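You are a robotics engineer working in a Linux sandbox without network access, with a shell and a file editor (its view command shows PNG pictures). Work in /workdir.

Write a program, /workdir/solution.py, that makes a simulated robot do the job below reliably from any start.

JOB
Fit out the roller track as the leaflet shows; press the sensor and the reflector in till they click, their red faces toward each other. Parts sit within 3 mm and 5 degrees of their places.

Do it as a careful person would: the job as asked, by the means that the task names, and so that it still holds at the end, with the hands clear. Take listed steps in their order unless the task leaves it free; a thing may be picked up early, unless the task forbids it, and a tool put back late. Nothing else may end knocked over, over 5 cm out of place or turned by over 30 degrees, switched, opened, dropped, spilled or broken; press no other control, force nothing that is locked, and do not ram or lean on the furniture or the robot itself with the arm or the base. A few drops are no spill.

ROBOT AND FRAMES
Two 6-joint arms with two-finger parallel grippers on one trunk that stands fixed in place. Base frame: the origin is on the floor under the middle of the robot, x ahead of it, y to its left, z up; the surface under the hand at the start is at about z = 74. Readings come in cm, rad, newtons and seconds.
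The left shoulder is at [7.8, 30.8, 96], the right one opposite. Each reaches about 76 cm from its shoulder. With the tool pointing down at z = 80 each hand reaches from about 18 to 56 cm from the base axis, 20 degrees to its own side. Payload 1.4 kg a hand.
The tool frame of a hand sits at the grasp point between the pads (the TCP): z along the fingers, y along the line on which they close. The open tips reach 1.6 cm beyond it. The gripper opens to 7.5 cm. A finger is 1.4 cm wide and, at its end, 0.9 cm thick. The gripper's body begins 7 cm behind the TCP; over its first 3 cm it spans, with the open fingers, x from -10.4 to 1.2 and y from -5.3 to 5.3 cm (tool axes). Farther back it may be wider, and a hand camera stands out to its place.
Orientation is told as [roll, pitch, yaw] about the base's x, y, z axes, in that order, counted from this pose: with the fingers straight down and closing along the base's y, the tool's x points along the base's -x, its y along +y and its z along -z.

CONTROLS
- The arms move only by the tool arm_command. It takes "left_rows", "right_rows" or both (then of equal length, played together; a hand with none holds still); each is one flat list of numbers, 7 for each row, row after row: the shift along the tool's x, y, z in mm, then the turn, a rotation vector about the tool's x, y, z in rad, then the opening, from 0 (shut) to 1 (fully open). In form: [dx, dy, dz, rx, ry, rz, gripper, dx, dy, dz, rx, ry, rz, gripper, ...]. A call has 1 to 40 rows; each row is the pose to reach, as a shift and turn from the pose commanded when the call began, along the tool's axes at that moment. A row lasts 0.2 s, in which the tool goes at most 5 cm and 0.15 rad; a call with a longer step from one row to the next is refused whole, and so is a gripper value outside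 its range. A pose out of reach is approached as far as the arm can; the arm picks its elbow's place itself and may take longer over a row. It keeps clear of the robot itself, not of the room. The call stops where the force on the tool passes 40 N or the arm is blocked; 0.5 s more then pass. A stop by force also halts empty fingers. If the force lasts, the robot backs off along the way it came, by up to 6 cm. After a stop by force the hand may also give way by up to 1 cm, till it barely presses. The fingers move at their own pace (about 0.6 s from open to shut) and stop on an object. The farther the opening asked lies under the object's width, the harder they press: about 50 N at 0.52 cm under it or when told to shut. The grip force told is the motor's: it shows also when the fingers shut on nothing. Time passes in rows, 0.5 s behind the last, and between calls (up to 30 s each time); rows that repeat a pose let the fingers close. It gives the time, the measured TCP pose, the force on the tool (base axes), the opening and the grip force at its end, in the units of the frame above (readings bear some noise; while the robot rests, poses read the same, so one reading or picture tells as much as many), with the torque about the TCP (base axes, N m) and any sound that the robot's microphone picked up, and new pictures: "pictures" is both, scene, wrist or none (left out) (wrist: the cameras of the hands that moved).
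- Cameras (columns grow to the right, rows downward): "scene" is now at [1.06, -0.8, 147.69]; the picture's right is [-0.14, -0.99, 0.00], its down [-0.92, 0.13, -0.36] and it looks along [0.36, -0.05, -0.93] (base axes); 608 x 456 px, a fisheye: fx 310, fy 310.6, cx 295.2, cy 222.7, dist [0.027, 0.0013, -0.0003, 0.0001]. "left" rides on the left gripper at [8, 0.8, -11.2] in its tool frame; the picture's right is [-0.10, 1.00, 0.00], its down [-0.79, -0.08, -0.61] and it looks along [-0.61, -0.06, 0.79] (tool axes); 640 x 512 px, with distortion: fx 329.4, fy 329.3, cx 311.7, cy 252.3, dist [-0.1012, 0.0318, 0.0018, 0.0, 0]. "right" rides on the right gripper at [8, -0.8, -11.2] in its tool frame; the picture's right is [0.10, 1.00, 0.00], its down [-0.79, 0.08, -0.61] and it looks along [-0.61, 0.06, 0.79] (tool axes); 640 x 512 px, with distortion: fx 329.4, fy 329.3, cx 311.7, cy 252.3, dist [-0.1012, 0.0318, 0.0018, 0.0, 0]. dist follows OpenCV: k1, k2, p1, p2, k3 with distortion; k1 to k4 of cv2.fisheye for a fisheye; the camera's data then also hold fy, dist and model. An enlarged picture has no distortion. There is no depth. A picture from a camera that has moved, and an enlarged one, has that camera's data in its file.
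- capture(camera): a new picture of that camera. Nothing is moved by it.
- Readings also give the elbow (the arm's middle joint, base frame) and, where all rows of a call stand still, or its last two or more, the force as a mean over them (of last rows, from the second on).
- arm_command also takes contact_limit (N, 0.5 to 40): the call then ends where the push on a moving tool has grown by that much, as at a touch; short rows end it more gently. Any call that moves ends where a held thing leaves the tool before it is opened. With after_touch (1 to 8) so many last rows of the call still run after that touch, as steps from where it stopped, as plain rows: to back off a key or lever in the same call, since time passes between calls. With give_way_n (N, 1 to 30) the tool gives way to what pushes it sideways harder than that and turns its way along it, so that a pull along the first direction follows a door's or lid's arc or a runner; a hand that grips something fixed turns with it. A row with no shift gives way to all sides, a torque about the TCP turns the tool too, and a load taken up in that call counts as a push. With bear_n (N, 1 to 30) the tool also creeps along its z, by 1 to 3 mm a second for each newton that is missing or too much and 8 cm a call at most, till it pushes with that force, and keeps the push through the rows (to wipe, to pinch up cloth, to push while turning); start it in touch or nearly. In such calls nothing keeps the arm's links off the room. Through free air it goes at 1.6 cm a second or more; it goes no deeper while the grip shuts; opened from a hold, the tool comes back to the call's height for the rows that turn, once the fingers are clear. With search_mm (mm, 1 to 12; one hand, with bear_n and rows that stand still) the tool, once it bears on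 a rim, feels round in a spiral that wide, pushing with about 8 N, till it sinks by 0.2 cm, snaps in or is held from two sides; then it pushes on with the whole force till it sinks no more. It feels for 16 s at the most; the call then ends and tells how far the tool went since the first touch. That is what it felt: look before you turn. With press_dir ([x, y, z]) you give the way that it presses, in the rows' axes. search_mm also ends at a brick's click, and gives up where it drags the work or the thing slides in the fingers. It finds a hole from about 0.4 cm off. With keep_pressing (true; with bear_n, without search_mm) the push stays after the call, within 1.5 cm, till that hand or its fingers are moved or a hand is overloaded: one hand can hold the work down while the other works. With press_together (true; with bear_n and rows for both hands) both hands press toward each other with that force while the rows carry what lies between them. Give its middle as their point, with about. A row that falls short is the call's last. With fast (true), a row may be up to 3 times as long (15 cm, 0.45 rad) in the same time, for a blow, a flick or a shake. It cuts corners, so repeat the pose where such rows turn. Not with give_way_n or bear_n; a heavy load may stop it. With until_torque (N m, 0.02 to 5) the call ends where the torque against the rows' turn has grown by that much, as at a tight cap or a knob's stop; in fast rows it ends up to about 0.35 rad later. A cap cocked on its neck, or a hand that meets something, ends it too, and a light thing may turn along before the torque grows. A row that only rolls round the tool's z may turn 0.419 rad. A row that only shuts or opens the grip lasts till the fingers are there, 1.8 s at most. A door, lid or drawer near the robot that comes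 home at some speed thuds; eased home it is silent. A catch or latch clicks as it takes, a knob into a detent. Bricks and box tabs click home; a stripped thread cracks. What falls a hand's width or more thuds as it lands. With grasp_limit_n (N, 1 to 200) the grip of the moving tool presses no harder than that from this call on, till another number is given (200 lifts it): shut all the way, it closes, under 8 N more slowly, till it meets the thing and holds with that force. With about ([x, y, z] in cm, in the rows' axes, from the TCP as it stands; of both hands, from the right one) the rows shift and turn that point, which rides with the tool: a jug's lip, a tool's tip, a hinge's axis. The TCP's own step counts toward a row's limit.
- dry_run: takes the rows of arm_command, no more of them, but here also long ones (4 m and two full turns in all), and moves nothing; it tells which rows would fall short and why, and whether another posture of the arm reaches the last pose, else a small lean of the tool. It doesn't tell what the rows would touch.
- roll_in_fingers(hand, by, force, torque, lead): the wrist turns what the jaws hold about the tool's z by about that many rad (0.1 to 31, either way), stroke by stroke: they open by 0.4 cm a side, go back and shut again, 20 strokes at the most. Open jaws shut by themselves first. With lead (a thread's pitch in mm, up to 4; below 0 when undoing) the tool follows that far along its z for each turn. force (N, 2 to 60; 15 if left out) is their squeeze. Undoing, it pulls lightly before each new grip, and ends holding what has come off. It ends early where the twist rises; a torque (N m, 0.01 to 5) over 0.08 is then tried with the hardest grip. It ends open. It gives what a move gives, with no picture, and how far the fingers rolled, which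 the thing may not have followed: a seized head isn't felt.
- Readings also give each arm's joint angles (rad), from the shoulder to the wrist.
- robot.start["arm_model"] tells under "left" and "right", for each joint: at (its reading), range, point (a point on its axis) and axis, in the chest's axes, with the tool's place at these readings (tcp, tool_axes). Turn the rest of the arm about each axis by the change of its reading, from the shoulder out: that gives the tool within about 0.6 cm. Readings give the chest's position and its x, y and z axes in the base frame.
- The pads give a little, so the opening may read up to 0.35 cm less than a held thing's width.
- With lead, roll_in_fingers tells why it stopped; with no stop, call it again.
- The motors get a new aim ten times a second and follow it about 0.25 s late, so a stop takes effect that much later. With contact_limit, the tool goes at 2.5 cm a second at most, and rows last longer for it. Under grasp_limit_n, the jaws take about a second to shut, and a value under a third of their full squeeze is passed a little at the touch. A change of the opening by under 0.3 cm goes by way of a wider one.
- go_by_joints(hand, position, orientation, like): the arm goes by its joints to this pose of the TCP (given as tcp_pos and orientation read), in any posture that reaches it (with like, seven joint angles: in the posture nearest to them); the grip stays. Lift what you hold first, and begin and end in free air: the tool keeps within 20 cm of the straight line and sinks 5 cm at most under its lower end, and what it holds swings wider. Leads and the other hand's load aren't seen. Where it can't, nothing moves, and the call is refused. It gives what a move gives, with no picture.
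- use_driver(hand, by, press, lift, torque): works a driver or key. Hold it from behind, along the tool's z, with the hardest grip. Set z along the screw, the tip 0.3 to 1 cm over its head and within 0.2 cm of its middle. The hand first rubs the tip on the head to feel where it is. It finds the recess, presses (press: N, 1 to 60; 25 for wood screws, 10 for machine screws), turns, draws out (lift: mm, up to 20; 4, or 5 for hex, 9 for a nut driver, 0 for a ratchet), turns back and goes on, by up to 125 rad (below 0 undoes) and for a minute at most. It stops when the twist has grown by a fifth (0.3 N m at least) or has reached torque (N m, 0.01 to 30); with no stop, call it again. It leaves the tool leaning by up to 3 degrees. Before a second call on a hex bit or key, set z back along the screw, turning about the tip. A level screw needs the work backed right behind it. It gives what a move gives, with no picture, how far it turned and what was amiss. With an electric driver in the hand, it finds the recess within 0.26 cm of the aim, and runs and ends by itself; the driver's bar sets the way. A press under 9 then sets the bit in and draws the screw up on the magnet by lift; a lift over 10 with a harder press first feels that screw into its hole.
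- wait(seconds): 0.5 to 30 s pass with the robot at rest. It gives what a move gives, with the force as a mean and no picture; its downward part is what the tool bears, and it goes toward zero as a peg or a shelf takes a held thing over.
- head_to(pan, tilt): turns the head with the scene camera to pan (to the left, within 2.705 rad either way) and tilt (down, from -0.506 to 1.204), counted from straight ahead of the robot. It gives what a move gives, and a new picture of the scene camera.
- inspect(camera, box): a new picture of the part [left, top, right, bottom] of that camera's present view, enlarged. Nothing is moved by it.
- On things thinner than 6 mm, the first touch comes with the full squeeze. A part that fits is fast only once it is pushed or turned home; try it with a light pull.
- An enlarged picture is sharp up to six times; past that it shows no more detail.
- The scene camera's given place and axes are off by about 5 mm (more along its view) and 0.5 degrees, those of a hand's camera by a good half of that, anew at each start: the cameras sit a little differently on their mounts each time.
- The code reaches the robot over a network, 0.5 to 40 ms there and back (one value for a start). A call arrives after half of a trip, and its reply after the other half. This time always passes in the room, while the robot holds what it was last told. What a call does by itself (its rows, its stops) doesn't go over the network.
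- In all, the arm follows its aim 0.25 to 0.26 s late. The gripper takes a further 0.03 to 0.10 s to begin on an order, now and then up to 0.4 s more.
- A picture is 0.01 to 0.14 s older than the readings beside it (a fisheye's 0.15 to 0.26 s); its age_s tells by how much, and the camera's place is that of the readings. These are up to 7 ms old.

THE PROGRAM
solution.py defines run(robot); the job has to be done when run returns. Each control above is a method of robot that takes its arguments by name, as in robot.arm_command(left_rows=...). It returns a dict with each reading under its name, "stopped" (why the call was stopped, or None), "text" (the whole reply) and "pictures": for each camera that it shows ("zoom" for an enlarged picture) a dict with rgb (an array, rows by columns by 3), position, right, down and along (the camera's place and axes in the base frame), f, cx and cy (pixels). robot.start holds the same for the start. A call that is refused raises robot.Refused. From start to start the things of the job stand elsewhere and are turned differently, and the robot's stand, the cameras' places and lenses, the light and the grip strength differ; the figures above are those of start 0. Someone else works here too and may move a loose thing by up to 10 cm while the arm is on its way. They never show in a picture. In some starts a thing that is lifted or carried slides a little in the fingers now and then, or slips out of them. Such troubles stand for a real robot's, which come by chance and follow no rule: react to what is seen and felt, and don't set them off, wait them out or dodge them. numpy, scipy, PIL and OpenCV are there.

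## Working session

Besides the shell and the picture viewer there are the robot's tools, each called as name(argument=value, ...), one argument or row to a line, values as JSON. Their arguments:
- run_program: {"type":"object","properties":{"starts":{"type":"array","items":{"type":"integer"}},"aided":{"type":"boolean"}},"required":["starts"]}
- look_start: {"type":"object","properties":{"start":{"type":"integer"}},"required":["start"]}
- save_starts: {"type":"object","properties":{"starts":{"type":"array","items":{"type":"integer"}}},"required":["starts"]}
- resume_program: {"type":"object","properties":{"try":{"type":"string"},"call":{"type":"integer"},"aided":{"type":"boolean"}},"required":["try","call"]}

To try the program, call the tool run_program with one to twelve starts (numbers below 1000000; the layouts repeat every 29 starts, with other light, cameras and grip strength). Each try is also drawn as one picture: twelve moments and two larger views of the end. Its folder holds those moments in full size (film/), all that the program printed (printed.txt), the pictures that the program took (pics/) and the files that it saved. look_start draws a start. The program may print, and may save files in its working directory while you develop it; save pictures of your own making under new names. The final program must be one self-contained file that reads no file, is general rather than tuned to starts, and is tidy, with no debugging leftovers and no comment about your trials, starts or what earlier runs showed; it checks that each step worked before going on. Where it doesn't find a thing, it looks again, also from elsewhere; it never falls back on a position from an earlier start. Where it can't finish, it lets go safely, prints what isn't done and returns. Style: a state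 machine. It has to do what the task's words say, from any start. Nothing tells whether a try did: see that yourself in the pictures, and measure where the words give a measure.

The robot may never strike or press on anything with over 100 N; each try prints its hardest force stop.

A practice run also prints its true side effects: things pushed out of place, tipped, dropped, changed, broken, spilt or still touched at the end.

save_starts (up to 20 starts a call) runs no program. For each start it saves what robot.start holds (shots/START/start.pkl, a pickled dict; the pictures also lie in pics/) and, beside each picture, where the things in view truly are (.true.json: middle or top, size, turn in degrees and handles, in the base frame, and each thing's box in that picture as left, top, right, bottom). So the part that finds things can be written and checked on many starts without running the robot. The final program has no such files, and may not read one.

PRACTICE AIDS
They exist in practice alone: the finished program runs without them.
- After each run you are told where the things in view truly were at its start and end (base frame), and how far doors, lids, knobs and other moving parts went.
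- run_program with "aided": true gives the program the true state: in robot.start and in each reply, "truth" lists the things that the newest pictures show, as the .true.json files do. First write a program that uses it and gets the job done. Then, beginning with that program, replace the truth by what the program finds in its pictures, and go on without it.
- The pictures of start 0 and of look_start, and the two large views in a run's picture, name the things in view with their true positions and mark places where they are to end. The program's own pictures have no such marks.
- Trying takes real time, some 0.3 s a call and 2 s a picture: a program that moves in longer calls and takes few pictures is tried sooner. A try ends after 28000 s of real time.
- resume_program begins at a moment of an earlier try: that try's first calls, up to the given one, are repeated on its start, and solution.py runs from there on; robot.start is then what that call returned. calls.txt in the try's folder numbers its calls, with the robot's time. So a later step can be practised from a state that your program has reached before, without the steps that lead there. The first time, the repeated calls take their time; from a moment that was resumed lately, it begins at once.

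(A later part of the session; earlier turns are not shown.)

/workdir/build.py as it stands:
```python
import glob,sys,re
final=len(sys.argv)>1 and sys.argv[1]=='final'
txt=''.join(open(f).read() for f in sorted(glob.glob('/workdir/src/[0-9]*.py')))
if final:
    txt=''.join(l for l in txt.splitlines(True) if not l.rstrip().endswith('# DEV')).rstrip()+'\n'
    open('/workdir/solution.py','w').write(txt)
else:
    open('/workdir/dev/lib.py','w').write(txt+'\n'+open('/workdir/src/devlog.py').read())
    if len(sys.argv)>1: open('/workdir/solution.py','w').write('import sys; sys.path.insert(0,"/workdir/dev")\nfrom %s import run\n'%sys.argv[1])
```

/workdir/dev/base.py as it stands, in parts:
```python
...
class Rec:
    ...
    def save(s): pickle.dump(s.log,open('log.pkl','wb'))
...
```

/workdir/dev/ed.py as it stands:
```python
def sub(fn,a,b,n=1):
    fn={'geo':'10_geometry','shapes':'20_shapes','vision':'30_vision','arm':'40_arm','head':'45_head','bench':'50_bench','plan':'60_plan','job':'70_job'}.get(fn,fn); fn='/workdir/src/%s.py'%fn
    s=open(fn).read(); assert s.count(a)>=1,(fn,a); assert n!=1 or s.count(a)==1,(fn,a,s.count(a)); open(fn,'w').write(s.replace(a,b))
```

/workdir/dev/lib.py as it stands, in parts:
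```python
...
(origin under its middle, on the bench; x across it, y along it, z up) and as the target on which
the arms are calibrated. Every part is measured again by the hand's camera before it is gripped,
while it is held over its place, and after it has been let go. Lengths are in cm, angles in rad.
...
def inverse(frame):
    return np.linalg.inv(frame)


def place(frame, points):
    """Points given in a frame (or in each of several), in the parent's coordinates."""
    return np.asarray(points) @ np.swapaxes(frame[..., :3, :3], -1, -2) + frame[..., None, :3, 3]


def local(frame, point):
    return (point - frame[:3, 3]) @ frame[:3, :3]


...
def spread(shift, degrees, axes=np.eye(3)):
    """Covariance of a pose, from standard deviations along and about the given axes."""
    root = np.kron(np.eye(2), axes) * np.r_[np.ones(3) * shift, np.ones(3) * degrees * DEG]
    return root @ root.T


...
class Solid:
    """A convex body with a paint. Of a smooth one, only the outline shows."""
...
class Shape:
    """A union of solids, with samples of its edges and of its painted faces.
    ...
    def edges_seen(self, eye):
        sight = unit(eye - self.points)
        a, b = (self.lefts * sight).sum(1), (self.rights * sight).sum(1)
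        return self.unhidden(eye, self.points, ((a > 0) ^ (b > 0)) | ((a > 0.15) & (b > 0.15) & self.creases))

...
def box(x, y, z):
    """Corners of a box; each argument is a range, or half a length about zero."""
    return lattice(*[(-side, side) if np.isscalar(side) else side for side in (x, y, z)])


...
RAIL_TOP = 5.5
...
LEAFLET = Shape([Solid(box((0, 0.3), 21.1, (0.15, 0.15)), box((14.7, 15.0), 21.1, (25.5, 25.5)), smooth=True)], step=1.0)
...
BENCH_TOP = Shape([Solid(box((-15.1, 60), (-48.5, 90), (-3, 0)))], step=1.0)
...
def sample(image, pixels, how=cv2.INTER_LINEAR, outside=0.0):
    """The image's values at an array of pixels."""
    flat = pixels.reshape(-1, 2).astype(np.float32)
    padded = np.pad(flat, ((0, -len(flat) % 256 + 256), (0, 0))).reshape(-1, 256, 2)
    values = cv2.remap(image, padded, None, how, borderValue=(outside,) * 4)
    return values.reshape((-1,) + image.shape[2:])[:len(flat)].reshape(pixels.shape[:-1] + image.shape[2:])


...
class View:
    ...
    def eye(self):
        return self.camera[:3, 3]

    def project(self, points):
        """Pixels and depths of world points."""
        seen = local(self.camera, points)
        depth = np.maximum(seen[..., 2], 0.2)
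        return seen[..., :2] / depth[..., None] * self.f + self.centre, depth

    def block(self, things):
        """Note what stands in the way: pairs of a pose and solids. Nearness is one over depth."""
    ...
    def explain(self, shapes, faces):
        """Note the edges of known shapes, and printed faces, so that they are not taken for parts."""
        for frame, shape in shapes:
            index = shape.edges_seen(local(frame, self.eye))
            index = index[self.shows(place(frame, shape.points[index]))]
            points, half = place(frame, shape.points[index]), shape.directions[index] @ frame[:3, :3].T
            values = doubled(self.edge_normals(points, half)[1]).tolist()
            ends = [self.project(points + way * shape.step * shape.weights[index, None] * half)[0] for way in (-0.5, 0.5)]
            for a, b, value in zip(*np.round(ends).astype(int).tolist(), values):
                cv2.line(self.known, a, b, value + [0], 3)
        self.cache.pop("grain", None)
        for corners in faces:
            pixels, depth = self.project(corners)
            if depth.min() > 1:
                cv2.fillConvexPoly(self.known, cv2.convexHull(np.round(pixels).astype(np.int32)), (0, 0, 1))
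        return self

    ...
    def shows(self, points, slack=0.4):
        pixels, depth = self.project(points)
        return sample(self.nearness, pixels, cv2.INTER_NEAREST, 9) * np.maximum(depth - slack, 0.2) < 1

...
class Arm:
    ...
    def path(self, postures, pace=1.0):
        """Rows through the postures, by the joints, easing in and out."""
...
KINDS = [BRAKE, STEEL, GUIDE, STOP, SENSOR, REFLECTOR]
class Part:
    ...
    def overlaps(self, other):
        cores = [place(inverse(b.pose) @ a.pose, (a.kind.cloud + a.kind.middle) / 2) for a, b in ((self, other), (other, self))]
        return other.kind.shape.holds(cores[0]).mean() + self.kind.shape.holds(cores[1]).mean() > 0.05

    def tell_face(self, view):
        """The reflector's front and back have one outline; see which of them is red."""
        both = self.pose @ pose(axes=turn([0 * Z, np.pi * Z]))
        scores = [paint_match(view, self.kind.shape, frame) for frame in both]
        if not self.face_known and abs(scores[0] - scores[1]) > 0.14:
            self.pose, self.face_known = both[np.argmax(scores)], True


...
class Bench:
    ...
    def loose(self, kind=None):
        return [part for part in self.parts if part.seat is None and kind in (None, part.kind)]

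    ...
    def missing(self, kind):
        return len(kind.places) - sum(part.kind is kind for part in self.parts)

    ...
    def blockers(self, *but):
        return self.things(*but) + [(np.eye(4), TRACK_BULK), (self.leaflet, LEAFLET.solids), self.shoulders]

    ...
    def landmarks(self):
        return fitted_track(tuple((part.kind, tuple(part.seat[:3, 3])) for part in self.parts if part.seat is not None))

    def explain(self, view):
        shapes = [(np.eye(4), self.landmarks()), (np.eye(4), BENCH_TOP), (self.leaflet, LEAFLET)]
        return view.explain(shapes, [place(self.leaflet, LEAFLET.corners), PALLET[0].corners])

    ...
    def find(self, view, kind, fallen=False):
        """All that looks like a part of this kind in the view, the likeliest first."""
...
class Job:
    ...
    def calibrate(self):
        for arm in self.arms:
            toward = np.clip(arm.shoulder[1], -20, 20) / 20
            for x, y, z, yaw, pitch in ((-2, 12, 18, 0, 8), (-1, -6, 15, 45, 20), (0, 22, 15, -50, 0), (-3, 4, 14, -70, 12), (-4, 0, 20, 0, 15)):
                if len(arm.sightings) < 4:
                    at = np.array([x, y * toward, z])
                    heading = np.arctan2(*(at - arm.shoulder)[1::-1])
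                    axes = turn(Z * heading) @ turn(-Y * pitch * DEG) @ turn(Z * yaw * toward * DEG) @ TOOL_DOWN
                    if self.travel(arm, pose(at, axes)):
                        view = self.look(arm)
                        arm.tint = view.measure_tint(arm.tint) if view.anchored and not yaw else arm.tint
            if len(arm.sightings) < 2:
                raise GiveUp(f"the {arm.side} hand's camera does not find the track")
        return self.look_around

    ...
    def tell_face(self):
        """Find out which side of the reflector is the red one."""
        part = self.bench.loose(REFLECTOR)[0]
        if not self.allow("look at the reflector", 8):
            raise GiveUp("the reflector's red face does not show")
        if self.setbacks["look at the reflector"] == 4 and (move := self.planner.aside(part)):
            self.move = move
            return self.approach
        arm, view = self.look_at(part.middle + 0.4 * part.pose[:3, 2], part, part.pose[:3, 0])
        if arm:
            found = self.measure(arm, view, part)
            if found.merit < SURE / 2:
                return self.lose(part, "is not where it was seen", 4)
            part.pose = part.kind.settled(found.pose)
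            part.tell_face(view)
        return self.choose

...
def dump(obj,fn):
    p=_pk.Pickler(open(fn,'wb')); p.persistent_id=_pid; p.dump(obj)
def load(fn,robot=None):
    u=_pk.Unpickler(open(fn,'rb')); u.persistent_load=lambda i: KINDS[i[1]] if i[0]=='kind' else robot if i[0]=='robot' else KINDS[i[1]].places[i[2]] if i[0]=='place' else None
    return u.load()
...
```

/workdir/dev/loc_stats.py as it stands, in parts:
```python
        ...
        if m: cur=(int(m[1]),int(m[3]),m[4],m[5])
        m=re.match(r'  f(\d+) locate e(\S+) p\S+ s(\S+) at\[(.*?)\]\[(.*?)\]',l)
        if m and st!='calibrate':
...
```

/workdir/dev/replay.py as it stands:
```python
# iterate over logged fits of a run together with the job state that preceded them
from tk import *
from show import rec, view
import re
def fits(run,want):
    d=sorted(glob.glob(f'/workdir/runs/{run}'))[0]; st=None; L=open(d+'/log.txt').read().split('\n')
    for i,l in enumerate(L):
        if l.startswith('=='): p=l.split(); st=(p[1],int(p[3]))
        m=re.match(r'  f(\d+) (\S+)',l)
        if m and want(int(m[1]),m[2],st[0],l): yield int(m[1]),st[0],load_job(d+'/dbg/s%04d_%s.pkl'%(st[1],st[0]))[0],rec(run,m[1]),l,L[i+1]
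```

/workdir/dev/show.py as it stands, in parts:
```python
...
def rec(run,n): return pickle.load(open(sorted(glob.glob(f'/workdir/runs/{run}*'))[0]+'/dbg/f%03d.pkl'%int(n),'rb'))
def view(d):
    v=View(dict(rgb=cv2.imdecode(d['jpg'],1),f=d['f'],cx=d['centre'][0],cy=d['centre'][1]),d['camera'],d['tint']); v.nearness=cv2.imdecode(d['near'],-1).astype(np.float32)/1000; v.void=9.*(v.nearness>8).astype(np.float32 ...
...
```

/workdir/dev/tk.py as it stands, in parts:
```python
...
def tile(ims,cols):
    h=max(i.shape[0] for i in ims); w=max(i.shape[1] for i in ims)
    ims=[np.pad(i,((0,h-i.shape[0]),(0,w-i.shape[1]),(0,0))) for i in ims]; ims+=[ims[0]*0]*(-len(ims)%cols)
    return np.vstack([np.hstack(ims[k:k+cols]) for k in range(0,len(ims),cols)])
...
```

View /workdir/pics/show.png

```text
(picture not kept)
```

```bash
cd /workdir && sed -n 40,220p src/20_shapes.py
```

```text
    def face_samples(self, step):
        """Rows of point and normal, spread evenly over the faces."""
        triangles = self.corners[self.hull.simplices]
        sides = triangles[:, 1:] - triangles[:, :1]
        areas = np.cumsum(np.linalg.norm(np.cross(sides[:, 0], sides[:, 1]), axis=1)) / 2
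        count = int(areas[-1] / step**2) + 24
        face = np.searchsorted(areas, (np.arange(count) + 0.5) / count * areas[-1])
        mix = np.outer(np.arange(count) + 0.5, [0.754878, 0.569840]) % 1
        mix = np.where(mix.sum(1, keepdims=True) > 1, 1 - mix, mix)
        points = triangles[face, 0] + (mix[:, :, None] * sides[face]).sum(1)
        return np.c_[points, self.hull.equations[face, :3]]


class Shape:
    """A union of solids, with samples of its edges and of its painted faces.

    Edges along the axes in `emphasis` count for more, where they are short but needed.
    """

    def __init__(self, solids, step=0.3, emphasis=(0, 0, 0)):
        self.solids, self.step = solids, step
        self.corners = np.vstack([solid.corners for solid in solids])
        edges, faces, paints = [], [np.zeros((0, 6))], []
        for solid in solids:
            rows = solid.edge_samples(step)
            point, left, right = rows[:, :3], rows[:, 6:9], rows[:, 9:12]
            a, b, c = (self.holds(point + 0.02 * way, solid) for way in (left - right, right - left, left + right))
            edges.append(rows[(~a & ~b & ~c) | ((a ^ b) & c)])
            if solid.paint:
                rows = solid.face_samples(1.5 * step)
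                faces.append(rows[~self.holds(rows[:, :3] + 0.03 * rows[:, 3:], solid)])
                paints += [solid.paint] * len(faces[-1])
        edges, faces = np.vstack(edges), np.vstack(faces)
        self.points, self.directions, self.lefts, self.rights = (edges[:, k:k + 3] for k in (0, 3, 6, 9))
        self.weights, self.creases = edges[:, 12] * (1 + np.abs(self.directions) @ emphasis), edges[:, 13] > 0
        self.spots, self.spot_normals, self.paints = faces[:, :3], faces[:, 3:], np.array(paints)

    def holds(self, points, but=None):
        inside = np.zeros(len(points), bool)
        for solid in self.solids:
            if solid is not but:
                inside |= solid.holds(points)
        return inside

    def unhidden(self, eye, points, picked):
        index = np.nonzero(picked)[0]
        sights = unit(points[index] - eye)
        for solid in self.solids:
            toward = solid.centre - eye
            near = np.nonzero(toward @ toward - (sights @ toward) ** 2 < solid.radius**2)[0]
            if len(near):
                hidden = near[solid.hides(eye, points[index[near]])]
                index, sights = np.delete(index, hidden), np.delete(sights, hidden, 0)
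        return index

    def edges_seen(self, eye):
        sight = unit(eye - self.points)
        a, b = (self.lefts * sight).sum(1), (self.rights * sight).sum(1)
        return self.unhidden(eye, self.points, ((a > 0) ^ (b > 0)) | ((a > 0.15) & (b > 0.15) & self.creases))

    def spots_seen(self, eye):
        return self.unhidden(eye, self.spots, (self.spot_normals * unit(eye - self.spots)).sum(1) > 0.3)


def box(x, y, z):
    """Corners of a box; each argument is a range, or half a length about zero."""
    return lattice(*[(-side, side) if np.isscalar(side) else side for side in (x, y, z)])


def ring(centre, radius, axis=2, count=16):
    angles = np.arange(count) * 2 * np.pi / count
    flat = np.c_[np.cos(angles), np.sin(angles), np.zeros(count)]
    return np.asarray(centre) + radius * np.roll(flat, axis + 1, axis=1)


def rod(profile, paint, z=0.0, count=16):
    """A round body along x, from pairs of x and radius."""
    return Solid(*[ring((x, 0, z), radius, 0, count) for x, radius in profile], paint=paint, smooth=True)


BENCH_HEIGHT = 74.0
RAIL_TOP = 5.5
NOTCHES = [13.3 - 4 * k for k in range(7)]
STOP_SLOT, SOCKET_Y, SOCKET_X, POST_TOP = -14.3, -10.7, 7.4, 6.2
SENSOR_HOLDER, REFLECTOR_HOLDER = (-3.98, -38.55, 1.79), (1.34, -38.55, 1.79)


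def socket_solids(mouth, height, ends, half_x, half_y):
    """A post with a square hole in its top."""
    boxes = [box(ends, (side * half_y, side * 1.39), (-height, 0)) for side in (-1, 1)]
    boxes += [box(wall, half_y, (-height, 0)) for wall in ((ends[0], -half_x), (half_x, ends[1]))]
    return [Solid(corners + mouth) for corners in boxes + [box(half_x, half_y, (-height, -1.1))]]


def track_solids():
    solids = [Solid(box(8.77, 18.26, (0, 0.8)))]
    cuts = [(y, 0.36, 1.33) for y in NOTCHES] + [(STOP_SLOT, 0.455, 2.75)]
    highs, lows = [16.3] + [y - half for y, half, _ in cuts], [y + half for y, half, _ in cuts] + [-16.3]
    for side in (-1, 1):
        teeth = (side * 4.41, side * 5.24)
        solids.append(Solid(box((side * 5.24, side * 5.99), 16.3, (0.8, RAIL_TOP))))
        for low, high in zip(lows, highs):
            crown = (low + 0.18 * (low > -16), high - 0.18 * (high < 16))
            solids.append(Solid(box(teeth, (low, high), (0.8, 5.28)), box(teeth, crown, (5.4, RAIL_TOP))))
        solids += [Solid(box(teeth, (y - half, y + half), (0.8, RAIL_TOP - depth))) for y, half, depth in cuts]
        for y in (11.3, -8.7):
            levels = ((RAIL_TOP, 0.245), (6.48, 0.245), (6.68, 0.1))
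            solids.append(Solid(*[ring((side * 5.2, y, z), radius) for z, radius in levels]))
        solids += [Solid(*[ring((side * 7.6, y, z), 0.42) for z in (0.8, 1.17)]) for y in (-17.1, 17.1)]
    return (solids + socket_solids((-SOCKET_X, SOCKET_Y, POST_TOP), 5.4, (-1.09, 1.29), 0.55, 0.56)
            + socket_solids((SOCKET_X, SOCKET_Y, POST_TOP), 5.4, (-1.11, 1.1), 0.28, 0.955))


def fixture_solids():
    """The roller tray and the holder strip, which are bolted to the bench beside the track."""
    solids = [Solid(box((-10.5, 14.45), (23.3, 43.25), (0, 0.6))), Solid(box((-7.97, 16.93), (-41.07, -35.94), (0, 0.6)))]
    solids += [Solid(box(0.37, 0.17, (0.6, 1.0)) + at) for at in lattice([-7.5, -0.9, 4.9, 11.5], 24.9 + 2.4 * np.arange(8), [0])]
    solids += socket_solids(SENSOR_HOLDER, 1.19, (-1.09, 1.09), 0.59, 0.59) + socket_solids(REFLECTOR_HOLDER, 1.19, (-1.09, 1.09), 0.32, 0.99)
    solids += [Solid(box(0.56, 0.33, (0.6, 1.72)) + at) for at in lattice([6.66, 13.47], [-39.39, -37.72], [0])]
    return solids + [Solid(*[ring((x, y, z), 0.42) for z in (0.6, 0.97)]) for x, y in ((2, 28.5), (2, 38.1), (-6.9, -38.5), (15.9, -38.5))]


TRACK = Shape(track_solids(), step=0.4)
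FIXTURES = Shape(TRACK.solids + fixture_solids(), step=0.4)
PALLET = [Solid(box((-9.1, 15.3), (51.4, 80), (0, 1.25))), Solid(box((-3.0, 10), (52.5, 54.5), (0, 5.5))), Solid(box((-8.5, 14.5), (54.5, 80), (0, 4.0)))]
NEXT_BENCH_AND_WALL = [Solid(box((-35, 45), (-75, -53), (0, 5.5))), Solid(box((35, 49), 75, (0, 60)))]
# The plate that carries the robot's shoulders, in the base frame.
SHOULDERS = [Solid(box((-7.5, 17.1), 43.5, (82, 86.2)))] + [Solid(*[ring((6, y, z), 5.0) for z in (86, 101)]) for y in (-30, 30)]
LEAFLET = Shape([Solid(box((0, 0.3), 21.1, (0.15, 0.15)), box((14.7, 15.0), 21.1, (25.5, 25.5)), smooth=True)], step=1.0)
LEAFLET_BULK = [Solid(box((-0.1, 20), 21.2, (0, 0)), box((14.5, 20), 21.2, (26.5, 26.5)))]
BENCH_X, BENCH_Y = (-15.1, 35.0), (-48.5, 62.0)
BENCH_TOP = Shape([Solid(box((-15.1, 60), (-48.5, 90), (-3, 0)))], step=1.0)
TRACK_BULK = ([Solid(box((side * 4.41, side * 5.99), 16.3, (0, RAIL_TOP))) for side in (-1, 1)]
              + [Solid(box((side * 6.1, side * 8.5), (SOCKET_Y - 1.39, SOCKET_Y + 1.39), (0, POST_TOP))) for side in (-1, 1)])


def roller_shape(paint):
    solids = [rod([(-4.0, 1.05), (-3.95, 1.1), (3.95, 1.1), (4.0, 1.05)], paint, count=32)]
    for end in (-1, 1):
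        solids += [rod([(end * 4.0, 0.935), (end * 4.13, 0.935), (end * 4.18, 0.885)], "black", count=24),
                   rod([(end * 4.18, 0.3), (end * 5.03, 0.3), (end * 5.08, 0.25)], None, count=12)]
    return Shape(solids)


GUIDE_HOLES = np.array([-10 * Y, 10 * Y])


def guide_shape():
    body = Solid(box(0.805, 13.25, 0.9), box(0.36, 13.95, 0.9), paint="yellow")
    holes = [Solid(*[ring(hole + z * Z, 0.29) for z in (-0.925, 0.925)], paint="dark") for hole in GUIDE_HOLES]
    return Shape([body] + holes, emphasis=X)


def stop_shape():
    return Shape([Solid(box(5.1, 0.39, (-3.0, 2.47)), box(4.56, 0.39, (3.05, 3.05)), paint="orange")], emphasis=3 * Y)


def sensor_shape():
    return Shape([Solid(box(0.985, 0.96, (0, 3.29)), paint="blue"),
                  Solid(box((0.41, 1.05), 0.7, (1.0, 3.41)), paint="glass"),
                  Solid(box(0.48, 0.48, (-1.0, 0)), paint="dark"),
                  rod([(-1.8, 0.38), (-0.9, 0.38)], None, z=1.13)], step=0.2)


def reflector_shape():
    return Shape([Solid(box(0.5, 1.485, (0, 3.85)), paint="white"),
                  Solid(box((-0.57, -0.4), 1.185, (1.13, 3.55)), paint="glass", smooth=True),
                  Solid(box(0.22, 0.87, (-0.95, 0)), paint="dark")], step=0.2)


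# The gripper in its tool frame. A finger is given with its inner face at y = 0.
FINGER_SECTIONS = [box((-0.52, 0.68), (0.0, 0.27), (1.6, 1.6)), box((-2.63, 0.66), (0.03, 0.75), (-1.02, -1.02)),
                   box((-5.42, 0.70), (0.33, 1.94), (-4.0, -4.0)), box((-9.5, 0.7), (0.3, 2.4), (-5.3, -7.0))]
PALM = Solid(box((-10.0, 0.9), 4.6, (-9.0, -6.45)), box((-7.5, -1.3), 3.1, (-14.0, -9.0)))


def finger_solids(width, sections=4):
    pieces = list(zip(FINGER_SECTIONS, FINGER_SECTIONS[1:sections]))
    return [Solid(*[(end + Y * width / 2) * (1, side, 1) for end in piece], smooth=True) for side in (-1, 1) for piece in pieces]
```

```bash
cd /workdir/dev && cat > ghost2.py <<'E'
# false finds in logged wrist views: ghost2.py TAG part(0/1) kinds
from replay import *
import random
tag,half=sys.argv[1],int(sys.argv[2]); kinds=[KINDS[int(k)] for k in sys.argv[3]]
runs=sorted(os.path.basename(d) for d in glob.glob('/workdir/runs/03[035]_*'))[half::2]
out=[]
for run in runs:
    rnd=random.Random(run); L=open(f'/workdir/runs/{run}/log.txt').read().split('\n'); st=None; c=[]
    for l in L:
        if l.startswith('=='): st=l.split()[1]
        m=re.match(r'  f(\d+) locate e(\S+) p\S+ s(\S+)',l)
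        if m and st in('approach','look_around','calibrate','seek','tell_face') and float(m[2])>.55 and float(m[3])>.3: c.append((int(m[1]),st))
    pick={n for n,s in c if s=='look_around'}|{n for n,s in rnd.sample(c,3)}
    for n,st,job,d,l,nx in fits(run,lambda n,*a: n in pick):
        v=view(d); v.camera=inverse(d['pose'])@v.camera; near=v.nearness.copy(); v.block(job.bench.blockers()); v.nearness=np.maximum(v.nearness,near)
        job.bench.explain(v)
        for k in kinds:
            for fallen in (False,True):
                ps=job.bench.find(v,k,fallen); ps=[p for p in ps if not any(p.overlaps(o) for o in job.bench.parts)]
                if ps:
                    p=max(ps,key=lambda p:p.merit); out.append((run,n,st,k.name,fallen,p.merit,p.middle,p.pose,job.bench.missing(k),len(job.bench.parts)-len(job.bench.loose())))
                else: out.append((run,n,st,k.name,fallen,0,np.zeros(3),None,0,0))
    pickle.dump(out,open(f'/tmp/ghost_{tag}{half}.pkl','wb'))
E
cat > ghost3.py <<'E'
from tk import *
for tag in sys.argv[1:]:
    o=sum((pickle.load(open(f,'rb')) for f in glob.glob(f'/tmp/ghost_{tag}[01].pkl')),[])
    for k in sorted({r[3] for r in o}):
        for fallen in(False,True):
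            r=sorted([x for x in o if x[3]==k and x[4]==fallen],key=lambda x:-x[5]); m=np.array([x[5] for x in r])
            print(tag,k,fallen,len(r),'>.16:',(m>.16).sum(),'>.29:',(m>.29).sum(),'>.36:',(m>.3625).sum())
            for x in r[:9]:
                if x[5]>.27: print('    ',x[0],x[1],x[2],'%.2f'%x[5],x[6].round(1),'missing',x[8],'seated',x[9])
E
time (timeout 560 python ghost2.py a 0 5 & timeout 560 python ghost2.py a 1 5; wait); python ghost3.py a
```

```text
a reflector False 81 >.16: 42 >.29: 11 >.36: 5
     030_start39 5 calibrate 0.67 [  2.3 -19.3   3.9] missing 0 seated 0
     033_start72 8 calibrate 0.45 [ 21.6 -40.8   3.4] missing 0 seated 0
     035_start95 23 approach 0.43 [11.  -9.8  2.9] missing 0 seated 0
     033_start64 7 calibrate 0.42 [-12.   19.1   3. ] missing 0 seated 0
     035_start95 89 look_around 0.39 [11.  -9.8  2.9] missing 1 seated 0
     033_start58 5 calibrate 0.33 [ 11.6 -16.4   2.9] missing 0 seated 0
     030_start30 132 approach 0.32 [ 13.2 -22.2   3.7] missing 0 seated 7
     030_start38 8 calibrate 0.32 [12.8 -5.6  4. ] missing 0 seated 0
     030_start66 24 look_around 0.31 [27.9 29.6  2.9] missing 1 seated 0
a reflector True 81 >.16: 79 >.29: 39 >.36: 9
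     030_start39 5 calibrate 0.69 [  2.4 -19.5   3.7] missing 0 seated 0
     030_start60 129 approach 0.46 [ -0.2 -32.8   3.2] missing 0 seated 6
     033_start63 10 calibrate 0.45 [-6.8 41.4  2.2] missing 0 seated 0
     033_start64 7 calibrate 0.44 [-12.   19.1   3. ] missing 0 seated 0
     035_start95 23 approach 0.43 [11.  -9.8  2.9] missing 0 seated 0
     035_start95 13 look_around 0.40 [ -4.1 -11.7   8.1] missing 1 seated 0
     035_start95 89 look_around 0.39 [11.  -9.8  2.9] missing 1 seated 0
     030_start40 8 calibrate 0.37 [-4.3 -6.9  8.7] missing 0 seated 0
     033_start70 5 calibrate 0.37 [-5.8 10.4  8.9] missing 0 seated 0
real	9m13.623s
user	17m26.987s
sys	0m2.914s
```

```bash
cd /workdir/dev && cat > ghost4.py <<'E'
from replay import *
o=sum((pickle.load(open(f,'rb')) for f in glob.glob(f'/tmp/ghost_{sys.argv[1]}[01].pkl')),[])
o=sorted([x for x in o if x[3].startswith(sys.argv[2])],key=lambda x:-x[5]); seen=set(); ims=[]
for x in o:
    key=(x[0],x[1],tuple((x[6]/3).round()))
    if key in seen: continue
    seen.add(key); d=rec(x[0],x[1]); v=view(d); v.camera=inverse(d['pose'])@v.camera; k=next(k for k in KINDS if k.name==x[3])
    c=v.project(x[6][None])[0][0]; R=int(max(30,1.6*k.radius*v.f/np.linalg.norm(x[6]-v.eye))); s=240/(2*R)
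    M=np.array([[s,0,120-s*c[0]],[0,s,120-s*c[1]]]); im=cv2.warpAffine(v.rgb,M,(240,240),flags=cv2.INTER_CUBIC)
    i=k.shape.edges_seen(local(x[7],v.eye)); P=place(x[7],k.shape.points[i]); P=P[v.shows(P)]
    for u,w in v.project(P)[0]*s+M[:,2]: cv2.circle(im,(int(u*16),int(w*16)),8,(255,0,255),-1,cv2.LINE_AA,4)
    cv2.putText(im,'%s %d %.2f %s'%(x[0][-2:],x[1],x[5],'F'*x[4]),(3,14),0,.5,(255,255,0),2); ims.append(im)
    if len(ims)==int(sys.argv[3]): break
save('show.png',tile(ims,6))
E
python ghost4.py a refl 24
```

```text
(no output)
```

View /workdir/pics/show.png

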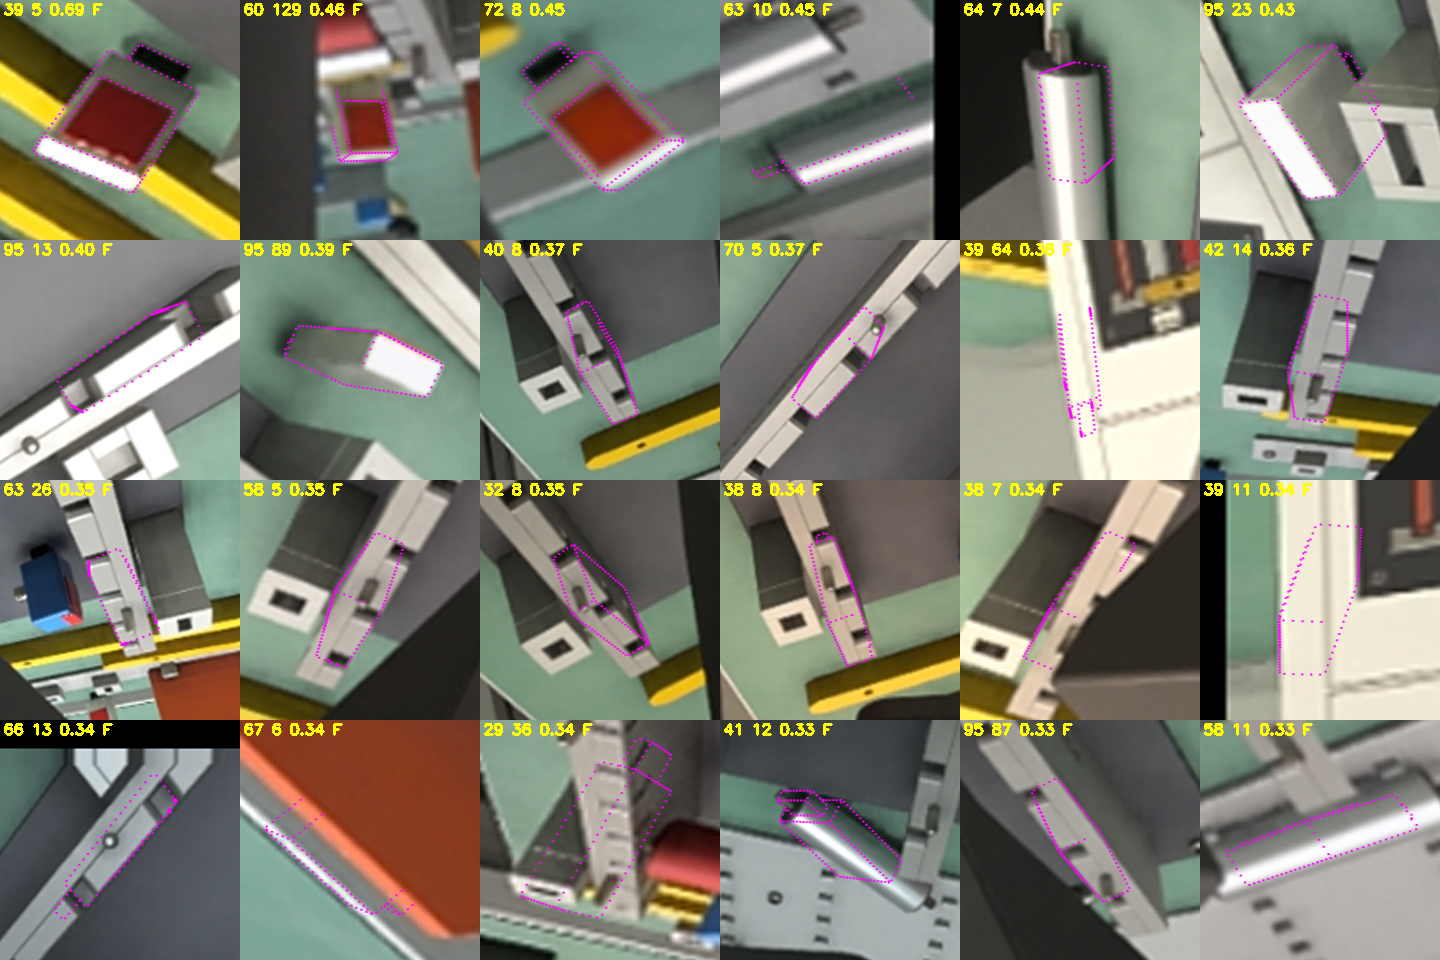

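```bash
cd /workdir/dev && cat > e1.py <<'E'
from ed import sub
sub('vision','index = index[self.shows(place(frame, shape.points[index]))]\n            points, half','index = index[self.shows(place(frame, shape.points[index]), slack=np.inf)]\n            points, half')
sub('shapes','''TRACK_BULK = (''','''SEAMS = Shape([Solid(box((side * 5.24, side * 5.99), 16.3, (RAIL_TOP - 0.05, RAIL_TOP))) for side in (-1, 1)], step=1.0)
TRACK_BULK = (''')
sub('bench','shapes = [(np.eye(4), self.landmarks()), (np.eye(4), BENCH_TOP), (self.leaflet, LEAFLET)]','shapes = [(np.eye(4), shape) for shape in (self.landmarks(), SEAMS, BENCH_TOP)] + [(self.leaflet, LEAFLET)]')
E
python e1.py && cd .. && python build.py && cd dev && python ghost1.py 035_start95 14 60
```

```text
14 [(array([-9.6, 17.3,  2.9]), np.float64(0.3), np.float64(0.93)), (array([ -4. , -11.4,   8.4]), np.float64(0.27), np.float64(0.26)), (array([16.8, 30.3,  0.9]), np.float64(0.19), np.float64(0.95)), (array([ -5.6, -13.2,   6.4]), np.float64(0.16), np.float64(0.82))] 12.630975008010864
16 approach 0.32 -> 0.11 novel 0.36
20 grasp 0.29 -> 0.17 novel 0.45
22 seek 0.33 -> 0.23 novel 0.53
24 approach 0.30 -> 0.14 novel 0.68
28 grasp 0.30 -> 0.15 novel 0.60
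30 approach 0.31 -> 0.15 novel 0.38
34 grasp 0.25 -> 0.14 novel 0.35
36 approach 0.23 -> 0.12 novel 0.32
40 grasp 0.33 -> 0.22 novel 0.51
42 approach 0.26 -> 0.11 novel 0.49
46 approach 0.33 -> 0.15 novel 0.36
50 grasp 0.39 -> 0.19 novel 0.34
52 approach 0.23 -> 0.11 novel 0.55
56 grasp 0.25 -> 0.15 novel 0.54
58 approach 0.29 -> 0.11 novel 0.28
```

View /workdir/pics/show.png

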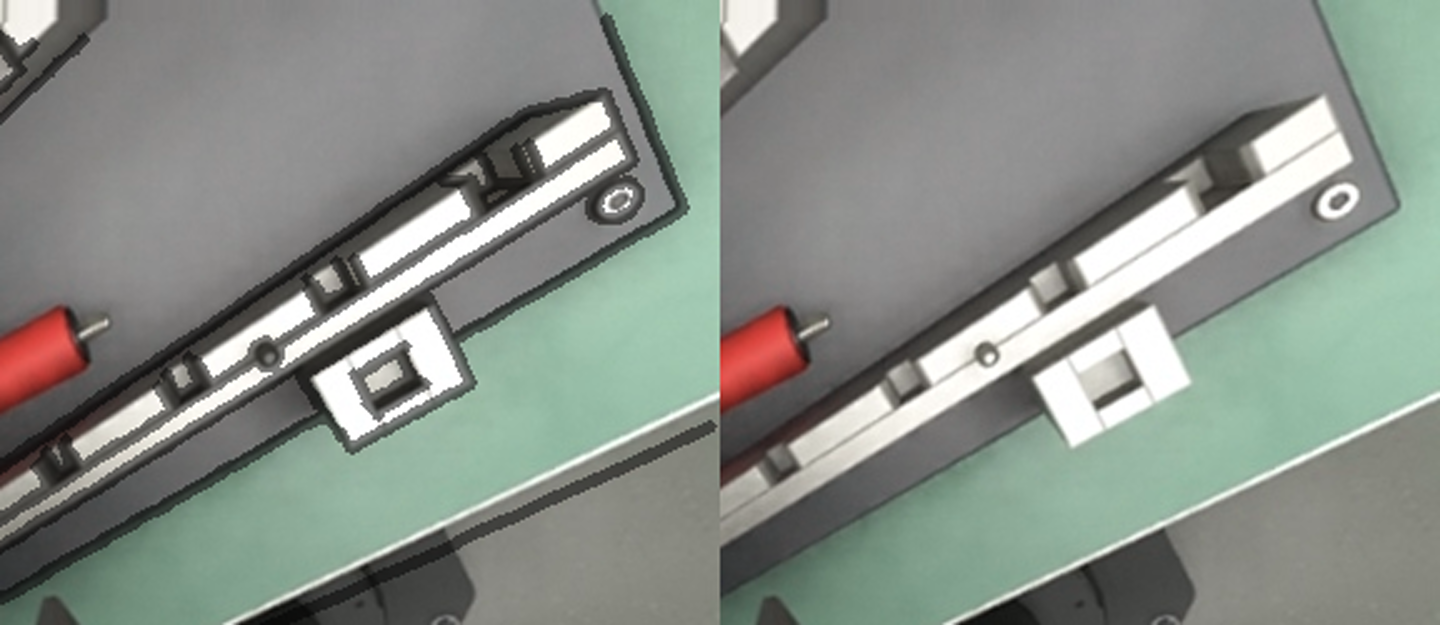

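```bash
cd /workdir/dev && cat > ghost5.py <<'E'
from replay import *
half=int(sys.argv[1]); runs=sorted(os.path.basename(d) for d in glob.glob('/workdir/runs/03[03]_*'))[half::2]; out=[]
for run in runs:
    last=None
    for n,st,job,d,l,nx in fits(run,lambda n,name,st,l: name=='part' and st in('approach','grasp','tell_face','seek') and (st!='approach' or 'reflector' in l or 'sensor' in l)):
        k=next(k for k in KINDS if k.name==d['name'][5:]); v=view(d); v.least_paint=.7*(k is REFLECTOR)
        f0=fit(v,k.shape,d['pose'],spread(.01,.05),(2,)); t=time.time(); job.bench.explain(v); t=time.time()-t; f1=fit(v,k.shape,d['pose'],spread(.01,.05),(2,))
        out.append((run,n,st,k.name,f0.merit,f1.merit,t,d['pose'][:3,3]))
pickle.dump(out,open(f'/tmp/g5_{half}.pkl','wb'))
E
time (python ghost5.py 0 & python ghost5.py 1; wait); python - <<'E'
import pickle,numpy as np
o=pickle.load(open('/tmp/g5_0.pkl','rb'))+pickle.load(open('/tmp/g5_1.pkl','rb'))
print('explain time',np.mean([x[6] for x in o]))
for k in sorted({x[3] for x in o}):
    r=[x for x in o if x[3]==k and x[4]>.29]; q=np.array([x[5]/x[4] for x in r])
    print(k,len(r),'ratio pct',np.percentile(q,[0,5,50,95]).round(2),'min after',np.sort([x[5] for x in r])[:5].round(2))
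    for x in r:
        if x[5]<.31: print('    ',x[0],x[1],x[2],'%.2f->%.2f'%x[4:6],x[7].round(1))
E
```

```text
explain time 0.44420036735376384
brake roller 49 ratio pct [0.69 0.99 1.   1.  ] min after [0.46 0.59 0.64 0.65 0.65]
end stop 24 ratio pct [0.98 0.98 0.99 1.  ] min after [0.6  0.6  0.64 0.65 0.66]
reflector 89 ratio pct [0.72 0.84 1.   1.  ] min after [0.3  0.3  0.3  0.31 0.31]
     033_start67 133 approach 0.30->0.30 [  9.6 -29.4   0.9]
     030_start66 192 grasp 0.33->0.30 [11.  -9.8  0.9]
     030_start66 202 tell_face 0.30->0.30 [  1.6 -38.6   1.6]
sensor 83 ratio pct [0.92 0.97 1.   1.  ] min after [0.32 0.38 0.42 0.43 0.43]
side guide 53 ratio pct [0.97 1.   1.   1.  ] min after [0.5  0.53 0.53 0.54 0.54]
steel roller 146 ratio pct [0.61 0.97 1.   1.  ] min after [0.42 0.45 0.45 0.45 0.47]
real	2m33.123s
user	4m50.074s
sys	0m5.699s
```

```bash
cd /workdir && grep -B4 "SETBACK the grip" runs/035_start95/log.txt | cut -c1-120; grep -h -B4 "SETBACK the grip" runs/02[5-9]*/log.txt runs/03[0-3]*/log.txt | cut -c1-120 | head -40; grep -n "f08[6-9]\|f090" runs/035_start95/log.txt | cut -c1-100
```

```text
  # at grip [0.06 0.01 0.03][0.2 -0.1 -0.1]
  c50 r n4  at[-4.83 -12.45 9.19] lag[-0.08 -0.02 -0.21] w0.00 F[0 -0 1] 
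  c51 r n4  at[-4.89 -12.49 9.15] lag[-0.02 0.02 -0.17] w3.71 F[-1 -1 -1] 
  c52 r n8  at[-4.99 -12.56 13.15] lag[0.08 0.09 0.33] w3.71 F[1 1 -2] 
  # SETBACK the grip on the reflector missed
--
  # at grip [-0.05 -0.04 -0.09][-0.1 0.2 -0.1]
  c78 r n4  at[-5.01 -15.00 8.71] lag[-0.03 -0.10 -0.16] w0.03 F[-0 -0 1] 
  c79 r n4  at[-5.02 -15.00 8.71] lag[-0.02 -0.10 -0.16] w3.72 F[-0 0 -0] 
  c80 r n8  at[-5.28 -14.92 12.69] lag[0.23 -0.18 0.35] w3.72 F[1 -1 -4] 
  # SETBACK the grip on the reflector missed
--
  # at grip [0.00 0.06 0.16][-0.0 0.0 0.0]
  c94 r n4  at[-6.43 -13.59 9.34] lag[0.02 0.02 -0.07] w0.01 F[-1 -0 0] 
  c95 r n4  at[-6.44 -13.57 9.34] lag[0.03 -0.00 -0.07] w3.71 F[-0 0 -0] 
  c96 r n8  at[-6.57 -13.58 13.41] lag[0.16 0.01 0.35] w3.71 F[-0 -1 -2] 
  # SETBACK the grip on the reflector missed
--
  # at grip [-0.14 -0.01 0.10][-0.0 0.4 0.2]
  c110 r n4  at[-5.66 -12.84 10.65] lag[-0.09 -0.05 -0.13] w0.03 F[-2 0 -0] 
  c111 r n4  at[-5.71 -12.85 10.59] lag[-0.04 -0.04 -0.07] w3.72 F[1 1 1] 
  c112 r n8  at[-5.91 -12.82 14.65] lag[0.15 -0.07 0.37] w3.72 F[0 1 -1] 
  # SETBACK the grip on the reflector missed
  c392 r n6  at[1.45 -32.32 3.24] lag[-0.36 0.19 -0.67] w4.18 F[-0 -0 8] 
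  c393 r n6  at[1.42 -32.18 3.23] lag[-0.42 0.15 -0.96] w4.18 F[-2 0 6] 
  # at grip [-0.12 0.02 -1.15][0.4 0.3 -0.1]
  c394 r n8  at[0.74 -32.15 6.53] lag[0.27 0.12 0.24] w4.19 F[-3 -2 -0] 
  # SETBACK the grip on the side guide missed
--
  # at grip [-0.07 0.04 -0.04][-0.0 0.2 0.0]
  c507 r n4  at[20.94 -41.74 4.34] lag[0.14 -0.14 0.07] w2.74 F[-2 2 -0] 
  c508 r n4  at[20.94 -41.76 4.35] lag[0.14 -0.12 0.06] w4.54 F[-1 1 -0] 
  c509 r n8  at[20.94 -41.72 8.43] lag[0.14 -0.16 0.47] w4.54 F[-14 4 -1] 
  # SETBACK the grip on the sensor missed
249:  f086 locate e0.72 p1.00 s0.54 at[-0.10 -0.08 -0.03][0.0 0.2 -0.0] sd[0.007 0.007 0.012]
253:  f087 locate e0.74 p1.00 s0.56 at[0.10 0.05 -0.04][-0.1 -0.4 0.2] sd[0.010 0.010 0.015]
254:  f088 survey sid [13.7 -32.5 1.0] m0.80; sid [2.2 -25.1 1.0] m0.73; end [10.0 -38.5 5.0] m0.68;
257:  f089 locate e0.77 p1.00 s0.54 at[0.16 -0.10 -0.03][-0.1 -0.2 -0.1] sd[0.005 0.007 0.013]
258:  f090 survey sid [13.7 -32.5 1.0] m0.80; sid [2.2 -25.1 1.0] m0.73; end [10.0 -38.5 5.0] m0.68;
```

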